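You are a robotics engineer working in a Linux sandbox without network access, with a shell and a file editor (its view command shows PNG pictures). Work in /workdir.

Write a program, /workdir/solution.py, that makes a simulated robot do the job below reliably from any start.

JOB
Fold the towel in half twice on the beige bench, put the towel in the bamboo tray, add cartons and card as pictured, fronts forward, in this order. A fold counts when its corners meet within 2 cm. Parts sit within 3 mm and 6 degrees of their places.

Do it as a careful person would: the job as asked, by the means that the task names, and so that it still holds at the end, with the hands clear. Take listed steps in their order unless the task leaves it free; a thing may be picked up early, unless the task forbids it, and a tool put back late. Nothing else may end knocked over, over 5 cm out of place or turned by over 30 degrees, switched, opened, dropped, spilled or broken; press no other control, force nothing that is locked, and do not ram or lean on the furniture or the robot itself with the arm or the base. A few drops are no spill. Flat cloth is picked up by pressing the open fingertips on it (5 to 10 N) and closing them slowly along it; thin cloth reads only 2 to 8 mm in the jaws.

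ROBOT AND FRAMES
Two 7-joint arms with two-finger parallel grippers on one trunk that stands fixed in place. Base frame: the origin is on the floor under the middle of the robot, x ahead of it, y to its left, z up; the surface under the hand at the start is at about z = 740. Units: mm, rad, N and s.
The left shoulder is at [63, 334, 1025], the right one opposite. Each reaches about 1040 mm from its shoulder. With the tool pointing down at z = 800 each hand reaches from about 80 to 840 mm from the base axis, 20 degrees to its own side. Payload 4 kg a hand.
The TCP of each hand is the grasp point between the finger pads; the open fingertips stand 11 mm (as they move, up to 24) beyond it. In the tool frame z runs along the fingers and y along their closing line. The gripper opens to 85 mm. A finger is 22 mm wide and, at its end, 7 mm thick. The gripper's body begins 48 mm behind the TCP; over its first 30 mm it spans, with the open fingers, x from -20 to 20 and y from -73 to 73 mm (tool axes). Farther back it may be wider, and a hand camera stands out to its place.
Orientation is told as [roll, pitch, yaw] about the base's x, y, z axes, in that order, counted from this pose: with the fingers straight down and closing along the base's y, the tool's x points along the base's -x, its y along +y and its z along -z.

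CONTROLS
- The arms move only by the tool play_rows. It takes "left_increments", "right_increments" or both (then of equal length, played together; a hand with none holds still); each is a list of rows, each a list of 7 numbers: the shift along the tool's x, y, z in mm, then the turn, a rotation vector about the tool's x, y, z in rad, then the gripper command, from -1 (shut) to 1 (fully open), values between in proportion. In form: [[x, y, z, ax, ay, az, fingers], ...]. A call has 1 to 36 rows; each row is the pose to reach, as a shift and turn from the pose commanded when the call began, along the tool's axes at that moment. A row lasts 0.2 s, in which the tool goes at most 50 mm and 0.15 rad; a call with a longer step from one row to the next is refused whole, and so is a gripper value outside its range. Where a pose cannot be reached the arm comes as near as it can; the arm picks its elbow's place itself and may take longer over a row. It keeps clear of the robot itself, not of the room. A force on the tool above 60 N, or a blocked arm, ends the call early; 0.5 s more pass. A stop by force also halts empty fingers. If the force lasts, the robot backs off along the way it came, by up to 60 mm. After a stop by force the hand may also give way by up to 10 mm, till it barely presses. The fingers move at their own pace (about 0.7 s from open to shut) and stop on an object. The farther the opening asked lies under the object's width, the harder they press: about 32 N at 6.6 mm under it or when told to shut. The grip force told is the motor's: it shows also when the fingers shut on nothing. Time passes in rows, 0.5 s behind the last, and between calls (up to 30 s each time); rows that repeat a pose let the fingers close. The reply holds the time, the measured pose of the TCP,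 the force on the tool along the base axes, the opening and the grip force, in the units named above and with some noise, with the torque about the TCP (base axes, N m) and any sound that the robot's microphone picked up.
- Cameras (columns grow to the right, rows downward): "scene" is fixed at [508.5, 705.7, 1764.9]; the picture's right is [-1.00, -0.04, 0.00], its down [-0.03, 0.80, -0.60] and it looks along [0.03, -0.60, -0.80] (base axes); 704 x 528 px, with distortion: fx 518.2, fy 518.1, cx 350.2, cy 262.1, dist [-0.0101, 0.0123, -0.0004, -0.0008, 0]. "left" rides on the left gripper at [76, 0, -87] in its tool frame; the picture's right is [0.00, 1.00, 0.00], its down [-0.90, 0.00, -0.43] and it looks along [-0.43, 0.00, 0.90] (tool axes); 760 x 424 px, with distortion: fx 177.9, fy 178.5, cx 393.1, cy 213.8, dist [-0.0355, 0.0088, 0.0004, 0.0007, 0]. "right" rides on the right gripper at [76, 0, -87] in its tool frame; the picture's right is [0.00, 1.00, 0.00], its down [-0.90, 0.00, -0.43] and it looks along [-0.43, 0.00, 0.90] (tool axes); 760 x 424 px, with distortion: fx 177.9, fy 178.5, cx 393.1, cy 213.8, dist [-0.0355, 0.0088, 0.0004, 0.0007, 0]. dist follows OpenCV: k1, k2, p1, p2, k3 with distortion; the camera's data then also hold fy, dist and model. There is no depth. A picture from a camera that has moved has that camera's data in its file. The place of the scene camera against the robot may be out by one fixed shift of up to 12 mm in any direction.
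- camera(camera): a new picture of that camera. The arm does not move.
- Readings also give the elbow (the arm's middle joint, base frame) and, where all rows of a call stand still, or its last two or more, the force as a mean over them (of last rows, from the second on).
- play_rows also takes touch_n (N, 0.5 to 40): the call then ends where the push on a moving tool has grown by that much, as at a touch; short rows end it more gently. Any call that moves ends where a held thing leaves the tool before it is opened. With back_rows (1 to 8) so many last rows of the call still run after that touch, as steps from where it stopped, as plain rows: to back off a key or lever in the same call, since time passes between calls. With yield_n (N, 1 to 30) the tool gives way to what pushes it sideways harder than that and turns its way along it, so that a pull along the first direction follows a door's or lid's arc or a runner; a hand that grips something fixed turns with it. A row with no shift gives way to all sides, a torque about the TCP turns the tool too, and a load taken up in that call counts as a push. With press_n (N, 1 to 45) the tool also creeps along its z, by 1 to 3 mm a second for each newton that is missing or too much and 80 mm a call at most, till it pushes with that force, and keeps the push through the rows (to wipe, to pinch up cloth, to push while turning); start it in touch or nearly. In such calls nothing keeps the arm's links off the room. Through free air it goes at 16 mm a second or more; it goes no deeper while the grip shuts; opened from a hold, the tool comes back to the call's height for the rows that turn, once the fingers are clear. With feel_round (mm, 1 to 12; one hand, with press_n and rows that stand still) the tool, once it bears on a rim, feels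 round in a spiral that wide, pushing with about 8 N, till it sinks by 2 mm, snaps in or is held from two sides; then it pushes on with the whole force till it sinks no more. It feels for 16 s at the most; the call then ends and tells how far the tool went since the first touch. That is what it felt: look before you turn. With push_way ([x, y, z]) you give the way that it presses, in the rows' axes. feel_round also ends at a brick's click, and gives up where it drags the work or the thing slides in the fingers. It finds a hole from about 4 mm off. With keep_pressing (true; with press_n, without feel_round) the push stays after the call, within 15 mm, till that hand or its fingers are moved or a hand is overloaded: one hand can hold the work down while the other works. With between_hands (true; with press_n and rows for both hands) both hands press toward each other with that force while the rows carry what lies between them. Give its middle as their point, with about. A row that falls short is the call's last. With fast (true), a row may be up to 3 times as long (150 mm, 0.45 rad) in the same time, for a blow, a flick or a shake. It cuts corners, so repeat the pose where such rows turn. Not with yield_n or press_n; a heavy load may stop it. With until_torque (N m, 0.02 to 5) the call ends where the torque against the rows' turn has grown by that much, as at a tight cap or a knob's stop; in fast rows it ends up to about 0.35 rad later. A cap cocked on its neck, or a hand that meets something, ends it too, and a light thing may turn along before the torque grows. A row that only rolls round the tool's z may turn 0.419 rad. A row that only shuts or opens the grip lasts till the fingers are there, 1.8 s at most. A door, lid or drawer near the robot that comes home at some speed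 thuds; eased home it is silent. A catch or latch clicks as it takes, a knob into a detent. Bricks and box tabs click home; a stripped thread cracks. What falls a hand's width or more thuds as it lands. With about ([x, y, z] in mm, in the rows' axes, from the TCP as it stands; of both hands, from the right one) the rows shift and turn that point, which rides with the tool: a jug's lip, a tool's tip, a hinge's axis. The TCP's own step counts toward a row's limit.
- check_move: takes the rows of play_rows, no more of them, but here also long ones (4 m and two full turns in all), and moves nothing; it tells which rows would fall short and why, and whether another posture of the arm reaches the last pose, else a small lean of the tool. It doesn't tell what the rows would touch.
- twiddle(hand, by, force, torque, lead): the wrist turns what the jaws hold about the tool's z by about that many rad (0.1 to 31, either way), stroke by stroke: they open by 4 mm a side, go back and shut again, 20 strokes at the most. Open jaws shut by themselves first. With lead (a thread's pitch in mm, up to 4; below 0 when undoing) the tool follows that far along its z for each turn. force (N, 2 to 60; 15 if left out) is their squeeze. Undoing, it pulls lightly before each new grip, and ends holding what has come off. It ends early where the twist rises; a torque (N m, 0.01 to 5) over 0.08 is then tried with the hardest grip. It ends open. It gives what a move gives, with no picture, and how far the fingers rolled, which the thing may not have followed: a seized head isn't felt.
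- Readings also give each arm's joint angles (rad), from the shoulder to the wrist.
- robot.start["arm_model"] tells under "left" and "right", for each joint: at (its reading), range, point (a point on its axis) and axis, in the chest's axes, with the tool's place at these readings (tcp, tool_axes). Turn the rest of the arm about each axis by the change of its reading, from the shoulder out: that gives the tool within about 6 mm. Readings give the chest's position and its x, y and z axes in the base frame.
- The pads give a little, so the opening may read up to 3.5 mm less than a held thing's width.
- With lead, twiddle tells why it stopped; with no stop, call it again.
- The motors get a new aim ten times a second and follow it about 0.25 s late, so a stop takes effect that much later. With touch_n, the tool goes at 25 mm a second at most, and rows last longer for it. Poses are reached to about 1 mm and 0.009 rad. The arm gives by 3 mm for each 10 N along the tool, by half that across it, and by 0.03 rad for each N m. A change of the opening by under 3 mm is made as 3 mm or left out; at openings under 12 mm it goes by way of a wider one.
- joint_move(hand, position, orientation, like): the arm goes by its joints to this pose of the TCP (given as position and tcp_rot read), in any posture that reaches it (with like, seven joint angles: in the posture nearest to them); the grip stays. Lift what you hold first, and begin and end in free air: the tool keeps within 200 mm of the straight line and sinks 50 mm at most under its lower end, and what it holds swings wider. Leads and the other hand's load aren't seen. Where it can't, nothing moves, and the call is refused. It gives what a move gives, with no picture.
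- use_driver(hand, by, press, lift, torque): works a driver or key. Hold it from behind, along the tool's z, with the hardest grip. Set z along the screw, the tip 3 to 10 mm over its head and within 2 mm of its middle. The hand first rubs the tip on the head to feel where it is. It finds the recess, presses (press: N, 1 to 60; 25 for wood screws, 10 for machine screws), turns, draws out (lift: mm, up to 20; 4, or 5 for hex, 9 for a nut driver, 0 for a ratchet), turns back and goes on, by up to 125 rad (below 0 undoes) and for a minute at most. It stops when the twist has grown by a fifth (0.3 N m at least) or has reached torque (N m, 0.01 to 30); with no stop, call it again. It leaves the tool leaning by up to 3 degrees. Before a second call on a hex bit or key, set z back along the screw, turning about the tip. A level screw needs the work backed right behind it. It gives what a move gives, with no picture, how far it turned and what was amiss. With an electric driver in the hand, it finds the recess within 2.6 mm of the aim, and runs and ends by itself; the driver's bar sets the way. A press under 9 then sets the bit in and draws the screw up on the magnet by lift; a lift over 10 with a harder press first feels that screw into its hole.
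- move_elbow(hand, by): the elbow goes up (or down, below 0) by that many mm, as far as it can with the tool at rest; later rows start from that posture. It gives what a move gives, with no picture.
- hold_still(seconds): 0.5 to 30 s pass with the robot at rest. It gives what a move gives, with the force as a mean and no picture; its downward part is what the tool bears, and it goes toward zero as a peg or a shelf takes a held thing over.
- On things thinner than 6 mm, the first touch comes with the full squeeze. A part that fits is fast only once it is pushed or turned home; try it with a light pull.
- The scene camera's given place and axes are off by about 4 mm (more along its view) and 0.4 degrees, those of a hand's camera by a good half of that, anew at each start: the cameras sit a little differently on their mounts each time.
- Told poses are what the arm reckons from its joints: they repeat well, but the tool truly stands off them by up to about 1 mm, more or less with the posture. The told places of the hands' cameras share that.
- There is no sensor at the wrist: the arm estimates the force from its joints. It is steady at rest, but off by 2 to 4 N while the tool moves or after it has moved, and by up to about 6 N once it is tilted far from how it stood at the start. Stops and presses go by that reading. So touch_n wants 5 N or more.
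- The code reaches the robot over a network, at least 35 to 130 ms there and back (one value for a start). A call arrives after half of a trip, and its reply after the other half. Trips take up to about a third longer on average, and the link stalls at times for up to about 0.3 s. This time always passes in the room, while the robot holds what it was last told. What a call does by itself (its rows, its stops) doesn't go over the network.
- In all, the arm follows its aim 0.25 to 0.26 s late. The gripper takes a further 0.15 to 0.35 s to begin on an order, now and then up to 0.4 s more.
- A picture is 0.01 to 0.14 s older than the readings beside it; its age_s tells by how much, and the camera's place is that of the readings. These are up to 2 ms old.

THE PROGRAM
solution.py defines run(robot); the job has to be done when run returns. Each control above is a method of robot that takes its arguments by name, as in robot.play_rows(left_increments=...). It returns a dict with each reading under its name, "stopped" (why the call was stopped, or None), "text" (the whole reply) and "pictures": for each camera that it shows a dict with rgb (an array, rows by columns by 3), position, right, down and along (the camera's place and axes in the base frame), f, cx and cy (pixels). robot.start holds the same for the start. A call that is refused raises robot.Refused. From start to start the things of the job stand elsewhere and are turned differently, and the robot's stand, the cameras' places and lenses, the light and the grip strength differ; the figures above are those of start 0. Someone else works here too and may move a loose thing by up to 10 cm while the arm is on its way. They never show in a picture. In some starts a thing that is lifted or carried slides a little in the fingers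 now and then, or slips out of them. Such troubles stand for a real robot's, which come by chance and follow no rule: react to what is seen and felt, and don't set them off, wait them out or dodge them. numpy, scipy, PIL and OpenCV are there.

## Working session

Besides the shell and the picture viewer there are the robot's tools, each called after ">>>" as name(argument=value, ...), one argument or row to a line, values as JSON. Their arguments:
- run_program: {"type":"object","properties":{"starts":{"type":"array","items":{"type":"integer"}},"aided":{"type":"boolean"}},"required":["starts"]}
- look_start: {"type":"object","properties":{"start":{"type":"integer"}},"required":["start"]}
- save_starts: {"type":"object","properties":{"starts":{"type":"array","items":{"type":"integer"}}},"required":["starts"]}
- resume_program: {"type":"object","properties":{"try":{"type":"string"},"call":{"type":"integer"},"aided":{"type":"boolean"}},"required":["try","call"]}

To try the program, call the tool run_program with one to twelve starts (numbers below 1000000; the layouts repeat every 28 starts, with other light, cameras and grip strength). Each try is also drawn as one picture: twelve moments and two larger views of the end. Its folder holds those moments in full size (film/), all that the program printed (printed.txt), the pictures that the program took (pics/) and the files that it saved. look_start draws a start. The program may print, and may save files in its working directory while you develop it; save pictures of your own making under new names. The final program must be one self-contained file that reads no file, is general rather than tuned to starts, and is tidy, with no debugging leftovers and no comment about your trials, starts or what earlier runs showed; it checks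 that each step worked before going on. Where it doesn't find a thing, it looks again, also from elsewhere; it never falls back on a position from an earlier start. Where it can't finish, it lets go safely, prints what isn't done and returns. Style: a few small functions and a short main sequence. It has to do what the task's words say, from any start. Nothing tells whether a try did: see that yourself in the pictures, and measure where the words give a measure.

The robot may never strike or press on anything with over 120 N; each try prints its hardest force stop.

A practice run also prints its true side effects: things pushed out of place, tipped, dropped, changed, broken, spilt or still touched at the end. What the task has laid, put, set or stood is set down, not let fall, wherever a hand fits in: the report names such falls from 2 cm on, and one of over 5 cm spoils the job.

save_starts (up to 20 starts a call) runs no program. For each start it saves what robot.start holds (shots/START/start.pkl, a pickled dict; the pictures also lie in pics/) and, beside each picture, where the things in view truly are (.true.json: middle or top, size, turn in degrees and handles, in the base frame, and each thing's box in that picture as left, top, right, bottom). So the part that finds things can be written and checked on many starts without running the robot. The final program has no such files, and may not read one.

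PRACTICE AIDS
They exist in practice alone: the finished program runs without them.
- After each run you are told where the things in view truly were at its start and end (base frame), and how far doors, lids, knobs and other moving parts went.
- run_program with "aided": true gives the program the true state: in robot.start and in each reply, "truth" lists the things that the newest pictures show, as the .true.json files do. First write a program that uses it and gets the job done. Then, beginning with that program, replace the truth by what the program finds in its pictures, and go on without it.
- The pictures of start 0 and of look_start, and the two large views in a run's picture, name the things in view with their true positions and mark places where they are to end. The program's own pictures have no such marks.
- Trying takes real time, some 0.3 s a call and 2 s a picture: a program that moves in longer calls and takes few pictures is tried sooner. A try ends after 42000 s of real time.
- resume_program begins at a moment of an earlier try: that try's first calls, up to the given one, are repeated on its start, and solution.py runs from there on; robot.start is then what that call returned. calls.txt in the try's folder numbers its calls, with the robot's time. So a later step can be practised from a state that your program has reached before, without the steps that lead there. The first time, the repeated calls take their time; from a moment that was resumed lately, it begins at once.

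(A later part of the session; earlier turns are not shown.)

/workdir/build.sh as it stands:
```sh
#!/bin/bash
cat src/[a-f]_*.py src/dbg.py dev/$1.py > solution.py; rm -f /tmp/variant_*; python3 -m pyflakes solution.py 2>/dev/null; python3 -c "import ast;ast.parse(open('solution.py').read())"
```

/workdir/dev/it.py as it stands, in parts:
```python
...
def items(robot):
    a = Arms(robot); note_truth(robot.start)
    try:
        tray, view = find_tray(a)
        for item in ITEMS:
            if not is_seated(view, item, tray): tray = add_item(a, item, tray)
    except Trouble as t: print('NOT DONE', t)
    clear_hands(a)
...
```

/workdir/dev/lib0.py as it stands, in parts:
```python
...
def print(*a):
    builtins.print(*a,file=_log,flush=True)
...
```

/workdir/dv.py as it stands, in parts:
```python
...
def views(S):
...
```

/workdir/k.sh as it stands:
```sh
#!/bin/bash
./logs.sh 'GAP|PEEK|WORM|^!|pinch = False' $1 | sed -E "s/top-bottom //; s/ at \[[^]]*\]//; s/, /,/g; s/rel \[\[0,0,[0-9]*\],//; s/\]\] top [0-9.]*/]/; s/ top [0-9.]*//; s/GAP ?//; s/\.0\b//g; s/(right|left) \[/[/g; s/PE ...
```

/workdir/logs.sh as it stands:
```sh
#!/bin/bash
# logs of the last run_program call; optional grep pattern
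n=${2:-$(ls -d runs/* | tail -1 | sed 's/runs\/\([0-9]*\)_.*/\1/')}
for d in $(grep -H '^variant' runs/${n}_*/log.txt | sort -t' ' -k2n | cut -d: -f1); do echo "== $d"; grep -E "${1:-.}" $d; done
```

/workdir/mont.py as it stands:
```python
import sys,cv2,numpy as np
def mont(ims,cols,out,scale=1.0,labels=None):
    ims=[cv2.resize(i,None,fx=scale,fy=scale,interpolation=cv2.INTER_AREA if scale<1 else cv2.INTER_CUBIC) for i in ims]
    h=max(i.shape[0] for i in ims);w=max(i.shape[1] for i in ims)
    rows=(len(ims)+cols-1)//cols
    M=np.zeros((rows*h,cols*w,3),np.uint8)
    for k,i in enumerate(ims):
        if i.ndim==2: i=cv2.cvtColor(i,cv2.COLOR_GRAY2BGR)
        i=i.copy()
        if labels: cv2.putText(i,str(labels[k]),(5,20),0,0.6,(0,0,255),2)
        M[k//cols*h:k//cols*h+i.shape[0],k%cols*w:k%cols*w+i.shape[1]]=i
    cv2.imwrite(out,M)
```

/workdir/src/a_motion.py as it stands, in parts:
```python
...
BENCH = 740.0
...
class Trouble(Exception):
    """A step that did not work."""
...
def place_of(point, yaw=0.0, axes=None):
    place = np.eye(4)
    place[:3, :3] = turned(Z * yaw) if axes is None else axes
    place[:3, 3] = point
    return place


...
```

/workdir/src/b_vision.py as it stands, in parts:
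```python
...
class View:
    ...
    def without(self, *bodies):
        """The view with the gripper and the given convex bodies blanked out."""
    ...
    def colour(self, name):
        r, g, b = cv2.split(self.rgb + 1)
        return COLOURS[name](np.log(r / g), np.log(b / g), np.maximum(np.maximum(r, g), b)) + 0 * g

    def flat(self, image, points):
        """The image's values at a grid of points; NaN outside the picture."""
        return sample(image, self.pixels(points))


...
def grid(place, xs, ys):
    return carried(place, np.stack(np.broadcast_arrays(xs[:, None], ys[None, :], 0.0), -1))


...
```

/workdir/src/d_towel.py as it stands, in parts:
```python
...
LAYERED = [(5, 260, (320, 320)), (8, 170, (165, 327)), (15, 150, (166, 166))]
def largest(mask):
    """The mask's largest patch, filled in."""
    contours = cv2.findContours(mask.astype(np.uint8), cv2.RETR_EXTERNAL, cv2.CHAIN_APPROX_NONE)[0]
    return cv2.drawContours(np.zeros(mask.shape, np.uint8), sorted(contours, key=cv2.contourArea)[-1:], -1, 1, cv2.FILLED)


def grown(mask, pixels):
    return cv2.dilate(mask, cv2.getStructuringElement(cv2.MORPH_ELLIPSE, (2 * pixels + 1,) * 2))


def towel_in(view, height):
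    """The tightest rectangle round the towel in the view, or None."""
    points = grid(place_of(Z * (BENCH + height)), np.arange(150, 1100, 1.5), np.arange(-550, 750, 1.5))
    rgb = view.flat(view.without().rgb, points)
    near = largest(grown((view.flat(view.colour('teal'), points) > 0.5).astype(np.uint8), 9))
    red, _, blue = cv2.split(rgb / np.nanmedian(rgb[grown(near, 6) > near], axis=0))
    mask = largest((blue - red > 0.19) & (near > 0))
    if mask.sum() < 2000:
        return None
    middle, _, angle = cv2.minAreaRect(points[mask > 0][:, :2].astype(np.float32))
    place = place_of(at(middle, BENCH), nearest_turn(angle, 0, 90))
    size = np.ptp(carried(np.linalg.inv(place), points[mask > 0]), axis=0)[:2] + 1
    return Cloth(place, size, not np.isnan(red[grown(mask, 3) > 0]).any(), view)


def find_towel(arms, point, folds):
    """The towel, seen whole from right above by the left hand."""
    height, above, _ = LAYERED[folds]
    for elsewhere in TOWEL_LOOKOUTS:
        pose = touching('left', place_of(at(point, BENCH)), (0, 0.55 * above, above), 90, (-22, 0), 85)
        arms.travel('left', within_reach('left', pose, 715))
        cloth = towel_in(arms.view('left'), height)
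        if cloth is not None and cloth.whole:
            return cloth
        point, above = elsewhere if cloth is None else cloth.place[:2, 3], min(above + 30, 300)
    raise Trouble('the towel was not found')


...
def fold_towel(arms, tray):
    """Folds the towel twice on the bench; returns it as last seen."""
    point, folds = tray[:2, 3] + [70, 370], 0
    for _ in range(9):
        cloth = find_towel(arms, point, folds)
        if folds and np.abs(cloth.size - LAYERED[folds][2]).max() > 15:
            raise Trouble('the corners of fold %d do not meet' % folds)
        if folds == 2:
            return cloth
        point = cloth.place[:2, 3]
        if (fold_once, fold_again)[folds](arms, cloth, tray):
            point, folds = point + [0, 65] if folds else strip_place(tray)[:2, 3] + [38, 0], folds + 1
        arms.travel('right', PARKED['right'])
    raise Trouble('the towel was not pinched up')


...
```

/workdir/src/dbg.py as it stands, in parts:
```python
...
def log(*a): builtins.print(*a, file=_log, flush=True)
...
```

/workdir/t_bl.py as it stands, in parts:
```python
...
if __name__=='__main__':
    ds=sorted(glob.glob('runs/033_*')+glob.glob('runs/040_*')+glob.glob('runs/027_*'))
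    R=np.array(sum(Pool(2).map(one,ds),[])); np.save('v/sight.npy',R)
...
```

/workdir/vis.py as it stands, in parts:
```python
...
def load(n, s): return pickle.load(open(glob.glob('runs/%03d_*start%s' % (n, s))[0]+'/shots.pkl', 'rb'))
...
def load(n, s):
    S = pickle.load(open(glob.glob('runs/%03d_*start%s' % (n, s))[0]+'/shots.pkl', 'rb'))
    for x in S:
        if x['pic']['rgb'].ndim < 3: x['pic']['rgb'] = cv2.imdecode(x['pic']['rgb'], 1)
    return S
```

>>> run_program(
  starts=[591,592,593,594,595,596,597,598,599,600,601,602],
  aided=true,
)

```text
start 591: the program ran to its end; ended at 162 s after 75 calls; force stops 0; side effects: none; picture: runs/043_start591/film.png
truly, at the start (base frame, mm): towel middle [526.0, 126.0, 743.0], its own corners [[338.0, 245.0, 745.0], [405.0, -61.0, 743.0], [715.0, 9.0, 743.0], [647.0, 314.0, 743.0]], 100% lying open; beige bench top [715.0, -30.0, 740.0], turned -90.0 degrees; bamboo tray top [473.0, -252.0, 745.0], turned -90.0 degrees; price card middle [388.0, -424.0, 776.0], turned 162.0 degrees; small cream carton middle [663.0, -411.0, 785.0], turned 87.0 degrees; large wash carton middle [511.0, -423.0, 807.0], turned 144.0 degrees; price card rest middle [388.0, -424.0, 751.0], turned 162.0 degrees; bamboo tray middle [494.0, -252.0, 755.0], turned -90.0 degrees; header card middle [715.0, -689.0, 841.0], turned 0.0 degrees
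truly, at the end (base frame, mm): towel middle [472.0, -248.0, 760.0], its own corners [[547.0, -178.0, 748.0], [545.0, -175.0, 767.0], [546.0, -173.0, 759.0], [551.0, -177.0, 754.0]], 23% lying open; beige bench top [715.0, -30.0, 740.0], turned -90.0 degrees; bamboo tray top [473.0, -252.0, 745.0], turned -90.0 degrees; price card middle [388.0, -424.0, 776.0], turned 162.0 degrees; small cream carton middle [663.0, -411.0, 785.0], turned 87.0 degrees; large wash carton middle [511.0, -423.0, 807.0], turned 144.0 degrees; bamboo tray middle [494.0, -252.0, 755.0], turned -90.0 degrees; price card rest middle [388.0, -424.0, 751.0], turned 162.0 degrees

start 592: the program ran to its end; ended at 161 s after 77 calls; force stops 0; side effects: none; picture: runs/043_start592/film.png
truly, at the start (base frame, mm): towel middle [578.0, 143.0, 743.0], its own corners [[384.0, 252.0, 745.0], [468.0, -51.0, 743.0], [772.0, 36.0, 747.0], [688.0, 337.0, 743.0]], 100% lying open; beige bench top [715.0, 20.0, 740.0], turned -90.0 degrees; bamboo tray top [473.0, -202.0, 745.0], turned -90.0 degrees; price card middle [404.0, -374.0, 776.0], turned -147.0 degrees; small cream carton middle [732.0, -422.0, 785.0], turned -94.0 degrees; large wash carton middle [579.0, -371.0, 807.0], turned -95.0 degrees; price card rest middle [404.0, -374.0, 751.0], turned -147.0 degrees; bamboo tray middle [494.0, -202.0, 755.0], turned -90.0 degrees; header card middle [715.0, -639.0, 841.0], turned 0.0 degrees; lane divider middle [715.0, -680.0, 798.0], turned 0.0 degrees; card rest middle [715.0, -660.0, 755.0], turned 0.0 degrees
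truly, at the end (base frame, mm): towel middle [476.0, -201.0, 758.0], its own corners [[540.0, -121.0, 748.0], [551.0, -134.0, 766.0], [551.0, -122.0, 758.0], [549.0, -121.0, 753.0]], 24% lying open; beige bench top [715.0, 20.0, 740.0], turned -90.0 degrees; bamboo tray top [473.0, -202.0, 745.0], turned -90.0 degrees; price card middle [404.0, -374.0, 776.0], turned -147.0 degrees; small cream carton middle [732.0, -422.0, 785.0], turned -94.0 degrees; large wash carton middle [579.0, -371.0, 807.0], turned -95.0 degrees; bamboo tray middle [494.0, -202.0, 755.0], turned -90.0 degrees; price card rest middle [404.0, -374.0, 751.0], turned -147.0 degrees; leaflet middle [900.0, -142.0, 873.0], turned -74.0 degrees

start 593: the program ran to its end; ended at 171 s after 76 calls; force stops 0; side effects: none; picture: runs/043_start593/film.png
truly, at the start (base frame, mm): towel middle [650.0, 209.0, 743.0], its own corners [[480.0, 353.0, 745.0], [505.0, 40.0, 743.0], [822.0, 67.0, 743.0], [795.0, 379.0, 743.0]], 100% lying open; beige bench top [865.0, 20.0, 740.0], turned -90.0 degrees; bamboo tray top [623.0, -202.0, 745.0], turned -90.0 degrees; price card middle [555.0, -375.0, 776.0], turned 157.0 degrees; small cream carton middle [759.0, -373.0, 785.0], turned 21.0 degrees; large wash carton middle [654.0, -386.0, 807.0], turned -5.0 degrees; price card rest middle [555.0, -375.0, 751.0], turned 157.0 degrees; bamboo tray middle [644.0, -202.0, 755.0], turned -90.0 degrees; header card middle [865.0, -639.0, 841.0], turned 0.0 degrees
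truly, at the end (base frame, mm): towel middle [629.0, -196.0, 758.0], its own corners [[702.0, -127.0, 748.0], [704.0, -124.0, 768.0], [707.0, -121.0, 759.0], [705.0, -113.0, 752.0]], 25% lying open; beige bench top [865.0, 20.0, 740.0], turned -90.0 degrees; bamboo tray top [623.0, -202.0, 745.0], turned -90.0 degrees; price card middle [555.0, -375.0, 776.0], turned 157.0 degrees; small cream carton middle [759.0, -373.0, 785.0], turned 21.0 degrees; large wash carton middle [654.0, -386.0, 807.0], turned -5.0 degrees; bamboo tray middle [644.0, -202.0, 755.0], turned -90.0 degrees; price card rest middle [555.0, -375.0, 751.0], turned 157.0 degrees

start 594: the program ran to its end; ended at 148 s after 72 calls; force stops 0; side effects: none; picture: runs/043_start594/film.png
truly, at the start (base frame, mm): towel middle [623.0, 165.0, 743.0], its own corners [[454.0, 309.0, 745.0], [478.0, -4.0, 743.0], [795.0, 23.0, 743.0], [768.0, 335.0, 743.0]], 100% lying open; beige bench top [765.0, 20.0, 740.0], turned -90.0 degrees; bamboo tray top [523.0, -202.0, 745.0], turned -90.0 degrees; price card middle [552.0, -389.0, 776.0], turned 165.0 degrees; small cream carton middle [698.0, -366.0, 785.0], turned -73.0 degrees; large wash carton middle [422.0, -434.0, 807.0], turned -178.0 degrees; price card rest middle [552.0, -389.0, 751.0], turned 165.0 degrees; bamboo tray middle [544.0, -202.0, 755.0], turned -90.0 degrees
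truly, at the end (base frame, mm): towel middle [526.0, -201.0, 758.0], its own corners [[600.0, -125.0, 748.0], [597.0, -131.0, 767.0], [597.0, -119.0, 760.0], [604.0, -122.0, 753.0]], 26% lying open; beige bench top [765.0, 20.0, 740.0], turned -90.0 degrees; bamboo tray top [523.0, -202.0, 745.0], turned -90.0 degrees; price card middle [552.0, -389.0, 776.0], turned 165.0 degrees; small cream carton middle [698.0, -366.0, 785.0], turned -73.0 degrees; large wash carton middle [422.0, -434.0, 807.0], turned -178.0 degrees; bamboo tray middle [544.0, -202.0, 755.0], turned -90.0 degrees; price card rest middle [552.0, -389.0, 751.0], turned 165.0 degrees; leaflet middle [925.0, -77.0, 873.0], turned -94.0 degrees

start 595: the program ran to its end; ended at 170 s after 77 calls; force stops 0; side effects: none; picture: runs/043_start595/film.png
truly, at the start (base frame, mm): towel middle [504.0, 204.0, 743.0], its own corners [[318.0, 326.0, 745.0], [381.0, 18.0, 743.0], [692.0, 84.0, 743.0], [627.0, 390.0, 743.0]], 100% lying open; beige bench top [665.0, 20.0, 740.0], turned -90.0 degrees; bamboo tray top [423.0, -202.0, 745.0], turned -90.0 degrees; price card middle [328.0, -382.0, 776.0], turned -167.0 degrees; small cream carton middle [471.0, -424.0, 785.0], turned -136.0 degrees; large wash carton middle [609.0, -399.0, 807.0], turned -104.0 degrees; bamboo tray middle [444.0, -202.0, 755.0], turned -90.0 degrees; price card rest middle [328.0, -382.0, 751.0], turned -167.0 degrees; header card middle [665.0, -639.0, 841.0], turned 0.0 degrees
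truly, at the end (base frame, mm): towel middle [422.0, -202.0, 758.0], its own corners [[488.0, -129.0, 748.0], [489.0, -121.0, 768.0], [490.0, -118.0, 759.0], [495.0, -120.0, 752.0]], 25% lying open; beige bench top [665.0, 20.0, 740.0], turned -90.0 degrees; bamboo tray top [423.0, -202.0, 745.0], turned -90.0 degrees; price card middle [328.0, -382.0, 776.0], turned -167.0 degrees; small cream carton middle [471.0, -424.0, 785.0], turned -136.0 degrees; large wash carton middle [609.0, -399.0, 807.0], turned -104.0 degrees; bamboo tray middle [444.0, -202.0, 755.0], turned -90.0 degrees; price card rest middle [328.0, -382.0, 751.0], turned -167.0 degrees

start 596: the program ran to its end; ended at 173 s after 78 calls; force stops 0; side effects: none; picture: runs/043_start596/film.png
truly, at the start (base frame, mm): towel middle [609.0, 125.0, 743.0], its own corners [[422.0, 245.0, 745.0], [487.0, -62.0, 743.0], [798.0, 6.0, 743.0], [731.0, 312.0, 743.0]], 100% lying open; beige bench top [765.0, -30.0, 740.0], turned -90.0 degrees; bamboo tray top [523.0, -252.0, 745.0], turned -90.0 degrees; price card middle [487.0, -408.0, 776.0], turned 180.0 degrees; small cream carton middle [753.0, -346.0, 785.0], turned -110.0 degrees; large wash carton middle [617.0, -409.0, 807.0], turned -164.0 degrees; price card rest middle [487.0, -408.0, 751.0], turned 180.0 degrees; header card middle [765.0, -689.0, 841.0], turned 0.0 degrees; bamboo tray middle [544.0, -252.0, 755.0], turned -90.0 degrees; card rest middle [765.0, -710.0, 755.0], turned 0.0 degrees; new bud box middle [680.0, -835.0, 778.0], turned -86.0 degrees; new bud box middle [768.0, -835.0, 778.0], turned 93.0 degrees
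truly, at the end (base frame, mm): towel middle [521.0, -253.0, 758.0], its own corners [[595.0, -179.0, 748.0], [593.0, -184.0, 767.0], [595.0, -174.0, 760.0], [604.0, -177.0, 752.0]], 25% lying open; beige bench top [765.0, -30.0, 740.0], turned -90.0 degrees; bamboo tray top [523.0, -252.0, 745.0], turned -90.0 degrees; price card middle [487.0, -408.0, 776.0], turned 180.0 degrees; small cream carton middle [753.0, -346.0, 785.0], turned -110.0 degrees; large wash carton middle [617.0, -409.0, 807.0], turned -164.0 degrees; bamboo tray middle [544.0, -252.0, 755.0], turned -90.0 degrees; price card rest middle [487.0, -408.0, 751.0], turned 180.0 degrees

start 597: the program ran to its end; ended at 172 s after 79 calls; force stops 0; side effects: none; picture: runs/043_start597/film.png
truly, at the start (base frame, mm): towel middle [494.0, 117.0, 743.0], its own corners [[324.0, 259.0, 745.0], [350.0, -53.0, 743.0], [667.0, -24.0, 743.0], [638.0, 287.0, 743.0]], 100% lying open; beige bench top [665.0, -80.0, 740.0], turned -90.0 degrees; bamboo tray top [423.0, -302.0, 745.0], turned -90.0 degrees; price card middle [329.0, -455.0, 776.0], turned -166.0 degrees; small cream carton middle [513.0, -485.0, 785.0], turned -134.0 degrees; large wash carton middle [638.0, -426.0, 807.0], turned 122.0 degrees; price card rest middle [329.0, -455.0, 751.0], turned -166.0 degrees; bamboo tray middle [444.0, -302.0, 755.0], turned -90.0 degrees; header card middle [665.0, -739.0, 841.0], turned 0.0 degrees; card rest middle [665.0, -760.0, 755.0], turned 0.0 degrees
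truly, at the end (base frame, mm): towel middle [425.0, -302.0, 760.0], its own corners [[497.0, -236.0, 748.0], [498.0, -235.0, 767.0], [500.0, -226.0, 759.0], [503.0, -229.0, 753.0]], 23% lying open; beige bench top [665.0, -80.0, 740.0], turned -90.0 degrees; bamboo tray top [423.0, -302.0, 745.0], turned -90.0 degrees; price card middle [329.0, -455.0, 776.0], turned -166.0 degrees; small cream carton middle [513.0, -485.0, 785.0], turned -134.0 degrees; large wash carton middle [638.0, -426.0, 807.0], turned 122.0 degrees; bamboo tray middle [444.0, -302.0, 755.0], turned -90.0 degrees; price card rest middle [329.0, -455.0, 751.0], turned -166.0 degrees

start 598: the program ran to its end; ended at 153 s after 71 calls; force stops 0; side effects: none; picture: runs/043_start598/film.png
truly, at the start (base frame, mm): towel middle [507.0, 238.0, 743.0], its own corners [[329.0, 371.0, 745.0], [373.0, 60.0, 743.0], [687.0, 107.0, 743.0], [641.0, 416.0, 743.0]], 100% lying open; beige bench top [665.0, 120.0, 740.0], turned -90.0 degrees; bamboo tray top [423.0, -102.0, 745.0], turned -90.0 degrees; price card middle [335.0, -291.0, 776.0], turned 174.0 degrees; small cream carton middle [667.0, -275.0, 785.0], turned 3.0 degrees; large wash carton middle [585.0, -337.0, 807.0], turned 108.0 degrees; bamboo tray middle [444.0, -102.0, 755.0], turned -90.0 degrees; price card rest middle [335.0, -291.0, 751.0], turned 174.0 degrees; header card middle [665.0, -539.0, 841.0], turned 0.0 degrees
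truly, at the end (base frame, mm): towel middle [420.0, -100.0, 760.0], its own corners [[485.0, -25.0, 748.0], [498.0, -38.0, 766.0], [495.0, -23.0, 758.0], [491.0, -22.0, 753.0]], 23% lying open; beige bench top [665.0, 120.0, 740.0], turned -90.0 degrees; bamboo tray top [423.0, -102.0, 745.0], turned -90.0 degrees; price card middle [335.0, -291.0, 776.0], turned 174.0 degrees; small cream carton middle [667.0, -275.0, 785.0], turned 3.0 degrees; large wash carton middle [585.0, -337.0, 807.0], turned 108.0 degrees; bamboo tray middle [444.0, -102.0, 755.0], turned -90.0 degrees; price card rest middle [335.0, -291.0, 751.0], turned 174.0 degrees

start 599: the program ran to its end; ended at 190 s after 90 calls; force stops 0; side effects: none; picture: runs/043_start599/film.png
truly, at the start (base frame, mm): towel middle [515.0, 68.0, 743.0], its own corners [[356.0, 223.0, 745.0], [359.0, -91.0, 743.0], [677.0, -85.0, 743.0], [672.0, 227.0, 743.0]], 100% lying open; beige bench top [715.0, -80.0, 740.0], turned -90.0 degrees; bamboo tray top [473.0, -302.0, 745.0], turned -90.0 degrees; price card middle [369.0, -469.0, 776.0], turned 176.0 degrees; small cream carton middle [708.0, -384.0, 785.0], turned 146.0 degrees; large wash carton middle [447.0, -531.0, 807.0], turned -180.0 degrees; price card rest middle [369.0, -469.0, 751.0], turned 176.0 degrees; bamboo tray middle [494.0, -302.0, 755.0], turned -90.0 degrees
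truly, at the end (base frame, mm): towel middle [471.0, -307.0, 759.0], its own corners [[545.0, -231.0, 748.0], [529.0, -225.0, 768.0], [533.0, -223.0, 760.0], [546.0, -228.0, 754.0]], 24% lying open; beige bench top [715.0, -80.0, 740.0], turned -90.0 degrees; bamboo tray top [473.0, -303.0, 745.0], turned -90.0 degrees; price card middle [369.0, -469.0, 776.0], turned 176.0 degrees; small cream carton middle [708.0, -384.0, 785.0], turned 146.0 degrees; large wash carton middle [447.0, -531.0, 807.0], turned -180.0 degrees; bamboo tray middle [493.0, -303.0, 755.0], turned -90.0 degrees; price card rest middle [369.0, -469.0, 751.0], turned 176.0 degrees; leaflet middle [898.0, -297.0, 873.0], turned -92.0 degrees

start 600: the program ran to its end; ended at 160 s after 76 calls; force stops 0; side effects: none; picture: runs/043_start600/film.png
truly, at the start (base frame, mm): towel middle [494.0, 146.0, 743.0], its own corners [[363.0, 326.0, 745.0], [312.0, 16.0, 743.0], [626.0, -33.0, 743.0], [675.0, 276.0, 743.0]], 100% lying open; beige bench top [665.0, -30.0, 740.0], turned -90.0 degrees; bamboo tray top [423.0, -252.0, 745.0], turned -90.0 degrees; price card middle [341.0, -418.0, 776.0], turned -166.0 degrees; small cream carton middle [630.0, -483.0, 785.0], turned 64.0 degrees; large wash carton middle [448.0, -439.0, 807.0], turned 95.0 degrees; price card rest middle [341.0, -418.0, 751.0], turned -166.0 degrees; header card middle [665.0, -689.0, 841.0], turned 0.0 degrees; bamboo tray middle [444.0, -252.0, 755.0], turned -90.0 degrees; card rest middle [665.0, -710.0, 755.0], turned 0.0 degrees
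truly, at the end (base frame, mm): towel middle [423.0, -248.0, 760.0], its own corners [[496.0, -183.0, 748.0], [497.0, -172.0, 767.0], [496.0, -171.0, 759.0], [502.0, -174.0, 752.0]], 23% lying open; beige bench top [665.0, -30.0, 740.0], turned -90.0 degrees; bamboo tray top [423.0, -252.0, 745.0], turned -90.0 degrees; price card middle [341.0, -418.0, 776.0], turned -166.0 degrees; small cream carton middle [630.0, -483.0, 785.0], turned 64.0 degrees; large wash carton middle [448.0, -439.0, 807.0], turned 95.0 degrees; bamboo tray middle [443.0, -252.0, 755.0], turned -90.0 degrees; price card rest middle [341.0, -418.0, 751.0], turned -166.0 degrees; leaflet middle [803.0, -136.0, 873.0], turned -89.0 degrees

start 601: the program ran to its end; ended at 156 s after 72 calls; force stops 0; side effects: none; picture: runs/043_start601/film.png
truly, at the start (base frame, mm): towel middle [494.0, 181.0, 743.0], its own corners [[353.0, 353.0, 745.0], [321.0, 41.0, 743.0], [638.0, 10.0, 743.0], [668.0, 322.0, 743.0]], 100% lying open; beige bench top [665.0, 70.0, 740.0], turned -90.0 degrees; bamboo tray top [423.0, -152.0, 745.0], turned -90.0 degrees; price card middle [344.0, -312.0, 776.0], turned -177.0 degrees; small cream carton middle [633.0, -309.0, 785.0], turned -91.0 degrees; large wash carton middle [457.0, -330.0, 807.0], turned 172.0 degrees; header card middle [665.0, -589.0, 841.0], turned 0.0 degrees; bamboo tray middle [444.0, -152.0, 755.0], turned -90.0 degrees; price card rest middle [344.0, -312.0, 751.0], turned -177.0 degrees; card rest middle [665.0, -610.0, 755.0], turned 0.0 degrees; new bud box middle [580.0, -735.0, 778.0], turned -86.0 degrees; new bud box middle [668.0, -735.0, 778.0], turned 93.0 degrees; leaflet middle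 [884.0, -123.0, 873.0], turned -95.0 degrees
truly, at the end (base frame, mm): towel middle [424.0, -154.0, 760.0], its own corners [[498.0, -102.0, 748.0], [496.0, -78.0, 762.0], [501.0, -77.0, 753.0], [507.0, -92.0, 751.0]], 24% lying open; beige bench top [665.0, 70.0, 740.0], turned -90.0 degrees; bamboo tray top [423.0, -152.0, 745.0], turned -90.0 degrees; price card middle [344.0, -312.0, 776.0], turned -177.0 degrees; small cream carton middle [633.0, -309.0, 785.0], turned -91.0 degrees; large wash carton middle [457.0, -330.0, 807.0], turned 172.0 degrees; bamboo tray middle [444.0, -152.0, 755.0], turned -90.0 degrees; price card rest middle [344.0, -312.0, 751.0], turned -177.0 degrees

start 602: the program ran to its end; ended at 134 s after 59 calls; force stops 0; side effects: none; picture: runs/043_start602/film.png
truly, at the start (base frame, mm): towel middle [747.0, 225.0, 743.0], its own corners [[573.0, 363.0, 745.0], [608.0, 51.0, 743.0], [923.0, 89.0, 743.0], [887.0, 399.0, 743.0]], 100% lying open; beige bench top [865.0, 70.0, 740.0], turned -90.0 degrees; bamboo tray top [623.0, -152.0, 745.0], turned -90.0 degrees; price card middle [521.0, -297.0, 776.0], turned -176.0 degrees; small cream carton middle [690.0, -330.0, 785.0], turned 152.0 degrees; large wash carton middle [504.0, -381.0, 807.0], turned 176.0 degrees; price card rest middle [521.0, -297.0, 751.0], turned -176.0 degrees; bamboo tray middle [644.0, -152.0, 755.0], turned -90.0 degrees
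truly, at the end (base frame, mm): towel middle [589.0, 317.0, 752.0], its own corners [[658.0, 388.0, 743.0], [664.0, 390.0, 765.0], [657.0, 401.0, 755.0], [668.0, 394.0, 747.0]], 27% lying open; beige bench top [865.0, 70.0, 740.0], turned -90.0 degrees; bamboo tray top [623.0, -152.0, 745.0], turned -90.0 degrees; price card middle [521.0, -297.0, 776.0], turned -176.0 degrees; small cream carton middle [690.0, -330.0, 785.0], turned 152.0 degrees; large wash carton middle [504.0, -381.0, 807.0], turned 176.0 degrees; price card rest middle [521.0, -297.0, 751.0], turned -176.0 degrees
NOT DONE the corners of fold 2 do not meet
```

```bash
cd /workdir && ./k.sh 043 | sed -E 's/fold2 ([0-9]*) [^ ]* WORM/\1 W/g'; tail -8 runs/043_start602/log.txt | cut -c1-200
```

```text
592 1 [5,7,7] [6,7,4] fold2 17 [11,-10,21],[7,5,13],[7,7,7] 12 W 0 w 3.6 slid 25 dy [6,0,0] dx [0,0,-1] z 21 13 W 1 w 0 slid 21 dy [-1,0,0] dx [0,0,0] z 21 tray 17 [11,-13,26],[11,-1,18],[9,0,13] 
595 1 [5,7,7] [6,8,4] fold2 11 [1,3,26],[-2,10,15],[7,8,7] 11 W 1 w 3.2 slid 27 dy [3,1,1] dx [0,0,-2] z 23 10 W 0 w 3.2 slid 38 dy [1,-1,0] dx [-1,0,0] z 22 tray 11 [1,8,28],[2,11,19],[7,9,12] 
601 1 [8,10,7] [5,10,4] fold2 15 [-8,10,25],[-7,13,15],[6,9,8] 23 W 0 w 6 slid 24 dy [10,9,2] dx [0,-1,-1] z 20 29 W 1 w 7.3 slid 18 dy [5,5,1] dx [-1,-3,-1] z 17 tray 25 [-2,24,22],[3,25,13],[9,10,11] 
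591 1 [6,11,7] [4,11,4] fold2 17 [-4,12,26],[-4,17,15],[5,11,7] 19 W 1 w 7.7 slid 24 dy [2,1,0] dx [-1,-1,-1] z 24 19 W 0 w 4.5 slid 28 dy [2,0,1] dx [0,-1,-1] z 22 tray 6 [-2,3,27],[-1,5,19],[4,1,14] 
594 1 [7,9,7] [4,8,5] fold2 14 [0,0,24],[-7,12,15],[5,8,8] 15 W 0 w 4.8 slid 28 dy [3,1,0] dx [-1,0,-1] z 22 15 W 1 w 0 slid 19 dy [0,0,1] dx [2,0,0] z 22 tray 12 [-3,-6,27],[-3,6,20],[4,3,13] 
602 1 [5,7,7] [9,6,4] fold2 13 [6,2,25],[-1,13,15],[10,6,7] ! fold_towel the corners of fold 2 do not meet ! NOT DONE the corners of fold 2 do not meet 
599 > pinch = False 1 [6,9,7] [4,9,5] fold2 21 [-8,14,26],[-10,19,14],[3,9,8] 21 W 0 w 0 slid 19 dy [0,0,1] dx [0,1,0] z 22 22 W 1 w 6.8 slid 23 dy [3,1,0] dx [-3,0,-1] z 23 tray 17 [-16,6,28],[-12,8,20],[1,3,14] 
596 1 [7,9,7] [8,9,4] fold2 16 [-2,3,24],[-6,15,15],[8,9,7] 16 W 1 w 5.3 slid 21 dy [1,0,0] dx [-4,0,0] z 23 16 W 0 w 4 slid 28 dy [2,0,1] dx [4,1,0] z 22 tray 13 [-2,-5,27],[0,5,20],[9,2,12] 
598 1 [5,7,7] [7,7,4] fold2 15 [10,-8,21],[8,4,13],[7,7,7] 12 W 0 w 5.3 slid 26 dy [4,0,0] dx [1,0,-1] z 21 22 W 1 w 0 slid 22 dy [-7,0,1] dx [6,2,0] z 20 tray 18 [13,-13,26],[10,2,18],[6,3,13] 
597 1 [5,8,7] [5,7,5] fold2 13 [5,4,23],[-3,13,14],[5,7,8] 13 W 1 w 7.6 slid 26 dy [-1,0,1] dx [0,1,-1] z 22 14 W 0 w 0 slid 35 dy [0,1,1] dx [-2,-1,-1] z 22 tray 10 [1,1,27],[3,10,19],[6,7,13] 
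593 1 [10,14,7] [2,15,4] fold2 15 [-6,7,25],[-4,10,15],[2,15,7] 15 W 0 w 5.9 slid 35 dy [1,0,0] dx [0,1,-1] z 24 16 W 1 w 6.4 slid 28 dy [0,0,1] dx [0,-1,-1] z 23 tray 14 [2,3,28],[5,6,19],[3,14,12] 
600 1 [4,11,7] [4,9,5] fold2 13 [3,5,23],[-6,11,15],[4,10,8] 13 W 1 w 3.8 slid 21 dy [1,1,0] dx [0,2,0] z 22 14 W 0 w 3.5 slid 29 dy [4,1,1] dx [-2,0,-1] z 22 tray 12 [1,11,27],[0,12,19],[6,9,12] 
  [129] l [586,415,908,181,-25,0] e=[0.6,-0.5,0.5,0.1,0.2,-0.0] F=[1.3,-0.1,-2.2] w=30.4 ff=0.0 q7=0.6 q3=0.2 []  
  [131] r [341,-541,1021,-90,0,0] e=[0.6,-0.9,0.8,-0.1,0.0,0.0] F=[-0.3,-0.7,0.1] w=84.7 ff=0.1 q7=1.9 q3=-1.2 []  
  [134] l [594,393,900,90,-22,0] e=[0.2,0.4,-0.5,-0.1,-0.1,0.1] F=[-0.2,-0.5,1.2] w=85.0 ff=0.0 q7=2.0 q3=-0.1 []  
  pic 17 left view:find_towel
> find_towel = <558.8,317.0,740.0|0.0>[102.0,163.0]
GAP fold2 13 rel [[0, 0, 3], [6, 2, 25], [-1, 13, 15], [10, 6, 7]] top 777.0
! fold_towel the corners of fold 2 do not meet
! NOT DONE the corners of fold 2 do not meet
```

```bash
cd /workdir && cat > t_x.py <<'E'
from dv import *
S=load(43,602); views(S); v=S[-1]['v']; height=15
points = grid(place_of(Z * (BENCH + height)), np.arange(480, 700, 1.5), np.arange(200, 440, 1.5))
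rgb = v.flat(v.without().rgb, points)
near = largest(grown((v.flat(v.colour('teal'), points) > 0.5).astype(np.uint8), 9))
red, _, blue = cv2.split(rgb / np.nanmedian(rgb[grown(near, 6) > near], axis=0))
m=((blue - red > 0.19) & (near > 0))
cv2.imwrite('v/a.png',cv2.resize(np.hstack([np.nan_to_num(rgb[...,::-1]).astype('u1'),np.dstack([near*80+m*170]*3).astype('u1')]),None,fx=2.5,fy=2.5))
print(np.round((blue-red)[80:100,70],2), rgb[80:100:2,70].round().tolist(), np.nanmedian(rgb[grown(near, 6) > near], axis=0))
E
python3 t_x.py
```

```text
[0.51 0.5  0.48 0.41 0.31 0.17 0.07 0.03 0.03 0.06 0.15 0.29 0.42 0.49 0.52 0.53 0.52 0.51 0.5  0.5 ] [[81.0, 199.0, 200.0], [90.0, 201.0, 203.0], [160.0, 230.0, 227.0], [241.0, 254.0, 245.0], [251.0, 254.0, 245.0], [215.0, 250.0, 241.0], [108.0, 206.0, 205.0], [81.0, 200.0, 203.0], [80.0, 199.0, 202.0], [78.0, 194.0, 197.0]] [254.77 253.94 242.44]
```

View /workdir/v/a.png

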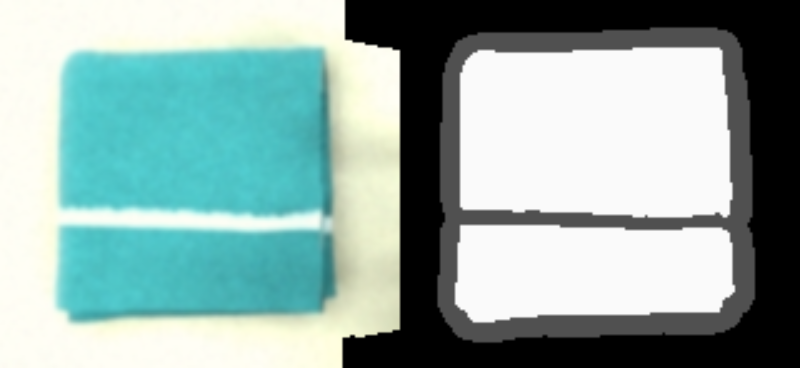

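```bash
cd /workdir && python3 - <<'E'
p='src/d_towel.py'; s=open(p).read()
s=s.replace('''    mask = largest((blue - red > 0.19) & (near > 0))
''','''    mask = cv2.morphologyEx(near * (blue - red > 0.19), cv2.MORPH_OPEN, np.ones((3, 3)))
    mask = largest(cv2.morphologyEx(mask, cv2.MORPH_CLOSE, np.ones((13, 13))))
''')
s=s.replace('''    """The towel, seen whole from right above by the left hand."""
    height, above, _ = LAYERED[folds]
''','''    """The towel, seen whole from right above by the left hand, with the outline that so many good folds give it."""
    height, above, size = LAYERED[folds]
''').replace('''        if cloth is not None and cloth.whole:
''','''        if cloth is not None and cloth.whole and np.abs(cloth.size - size).max() < (20 if folds else 50):
''').replace("""    raise Trouble('the towel was not found')""","""    raise Trouble('the towel was not found lying %s' % ('flat', 'in half', 'in quarters')[folds])""")
s=s.replace('''        if folds and np.abs(cloth.size - LAYERED[folds][2]).max() > 15:
            raise Trouble('the corners of fold %d do not meet' % folds)
''','')
open(p,'w').write(s)
E
cat > t_x.py <<'E'
from dv import *
import glob,re
D={0:[],1:[],2:[]}
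for d in sorted(glob.glob('runs/043_*')+glob.glob('runs/041_*')+glob.glob('runs/033_*')):
    n=int(d[5:8]); s=d.split('start')[1]; S=load(n,s); views(S); L=open(d+'/log.txt').read().split('\n')
    for i,l in enumerate(L):
        if l.startswith('> find_towel'):
            k=int(L[i-1].split()[1]); old=np.array(eval(l[l.index('['):])); f=1 if 'GAP1' in L[i+1] else 2 if 'GAP' in L[i+1] else 0
            c=towel_in(S[k]['v'],LAYERED[f][0]); D[f].append([*c.size,*(c.size-old),c.whole])
for f,v in D.items(): v=np.array(v); print(f,len(v),v.min(0),np.median(v,0),v.max(0))
E
python3 t_x.py; echo "def run(robot): trun(robot, [dict(end=-51, tw=-28, off=-79)])" > dev/k3.py; cat dev/tw2.py dev/k3.py > dev/cur.py; ./build.sh cur
```

```text
0 44 [300.58 318.64  -0.48  -0.93   1.  ] [323.46 321.28   0.06   0.04   1.  ] [325.87 329.56 167.08   7.56   1.  ]
1 36 [160.   323.5   -1.51  -1.92   1.  ] [165.46 326.73  -0.23  -0.06   1.  ] [167.69 331.92   0.5    1.05   1.  ]
2 58 [162.52 164.5   -2.21  -1.5    1.  ] [164.8  168.63  -0.02  -0.02   1.  ] [169.23 182.26  61.12   7.26   1.  ]
```

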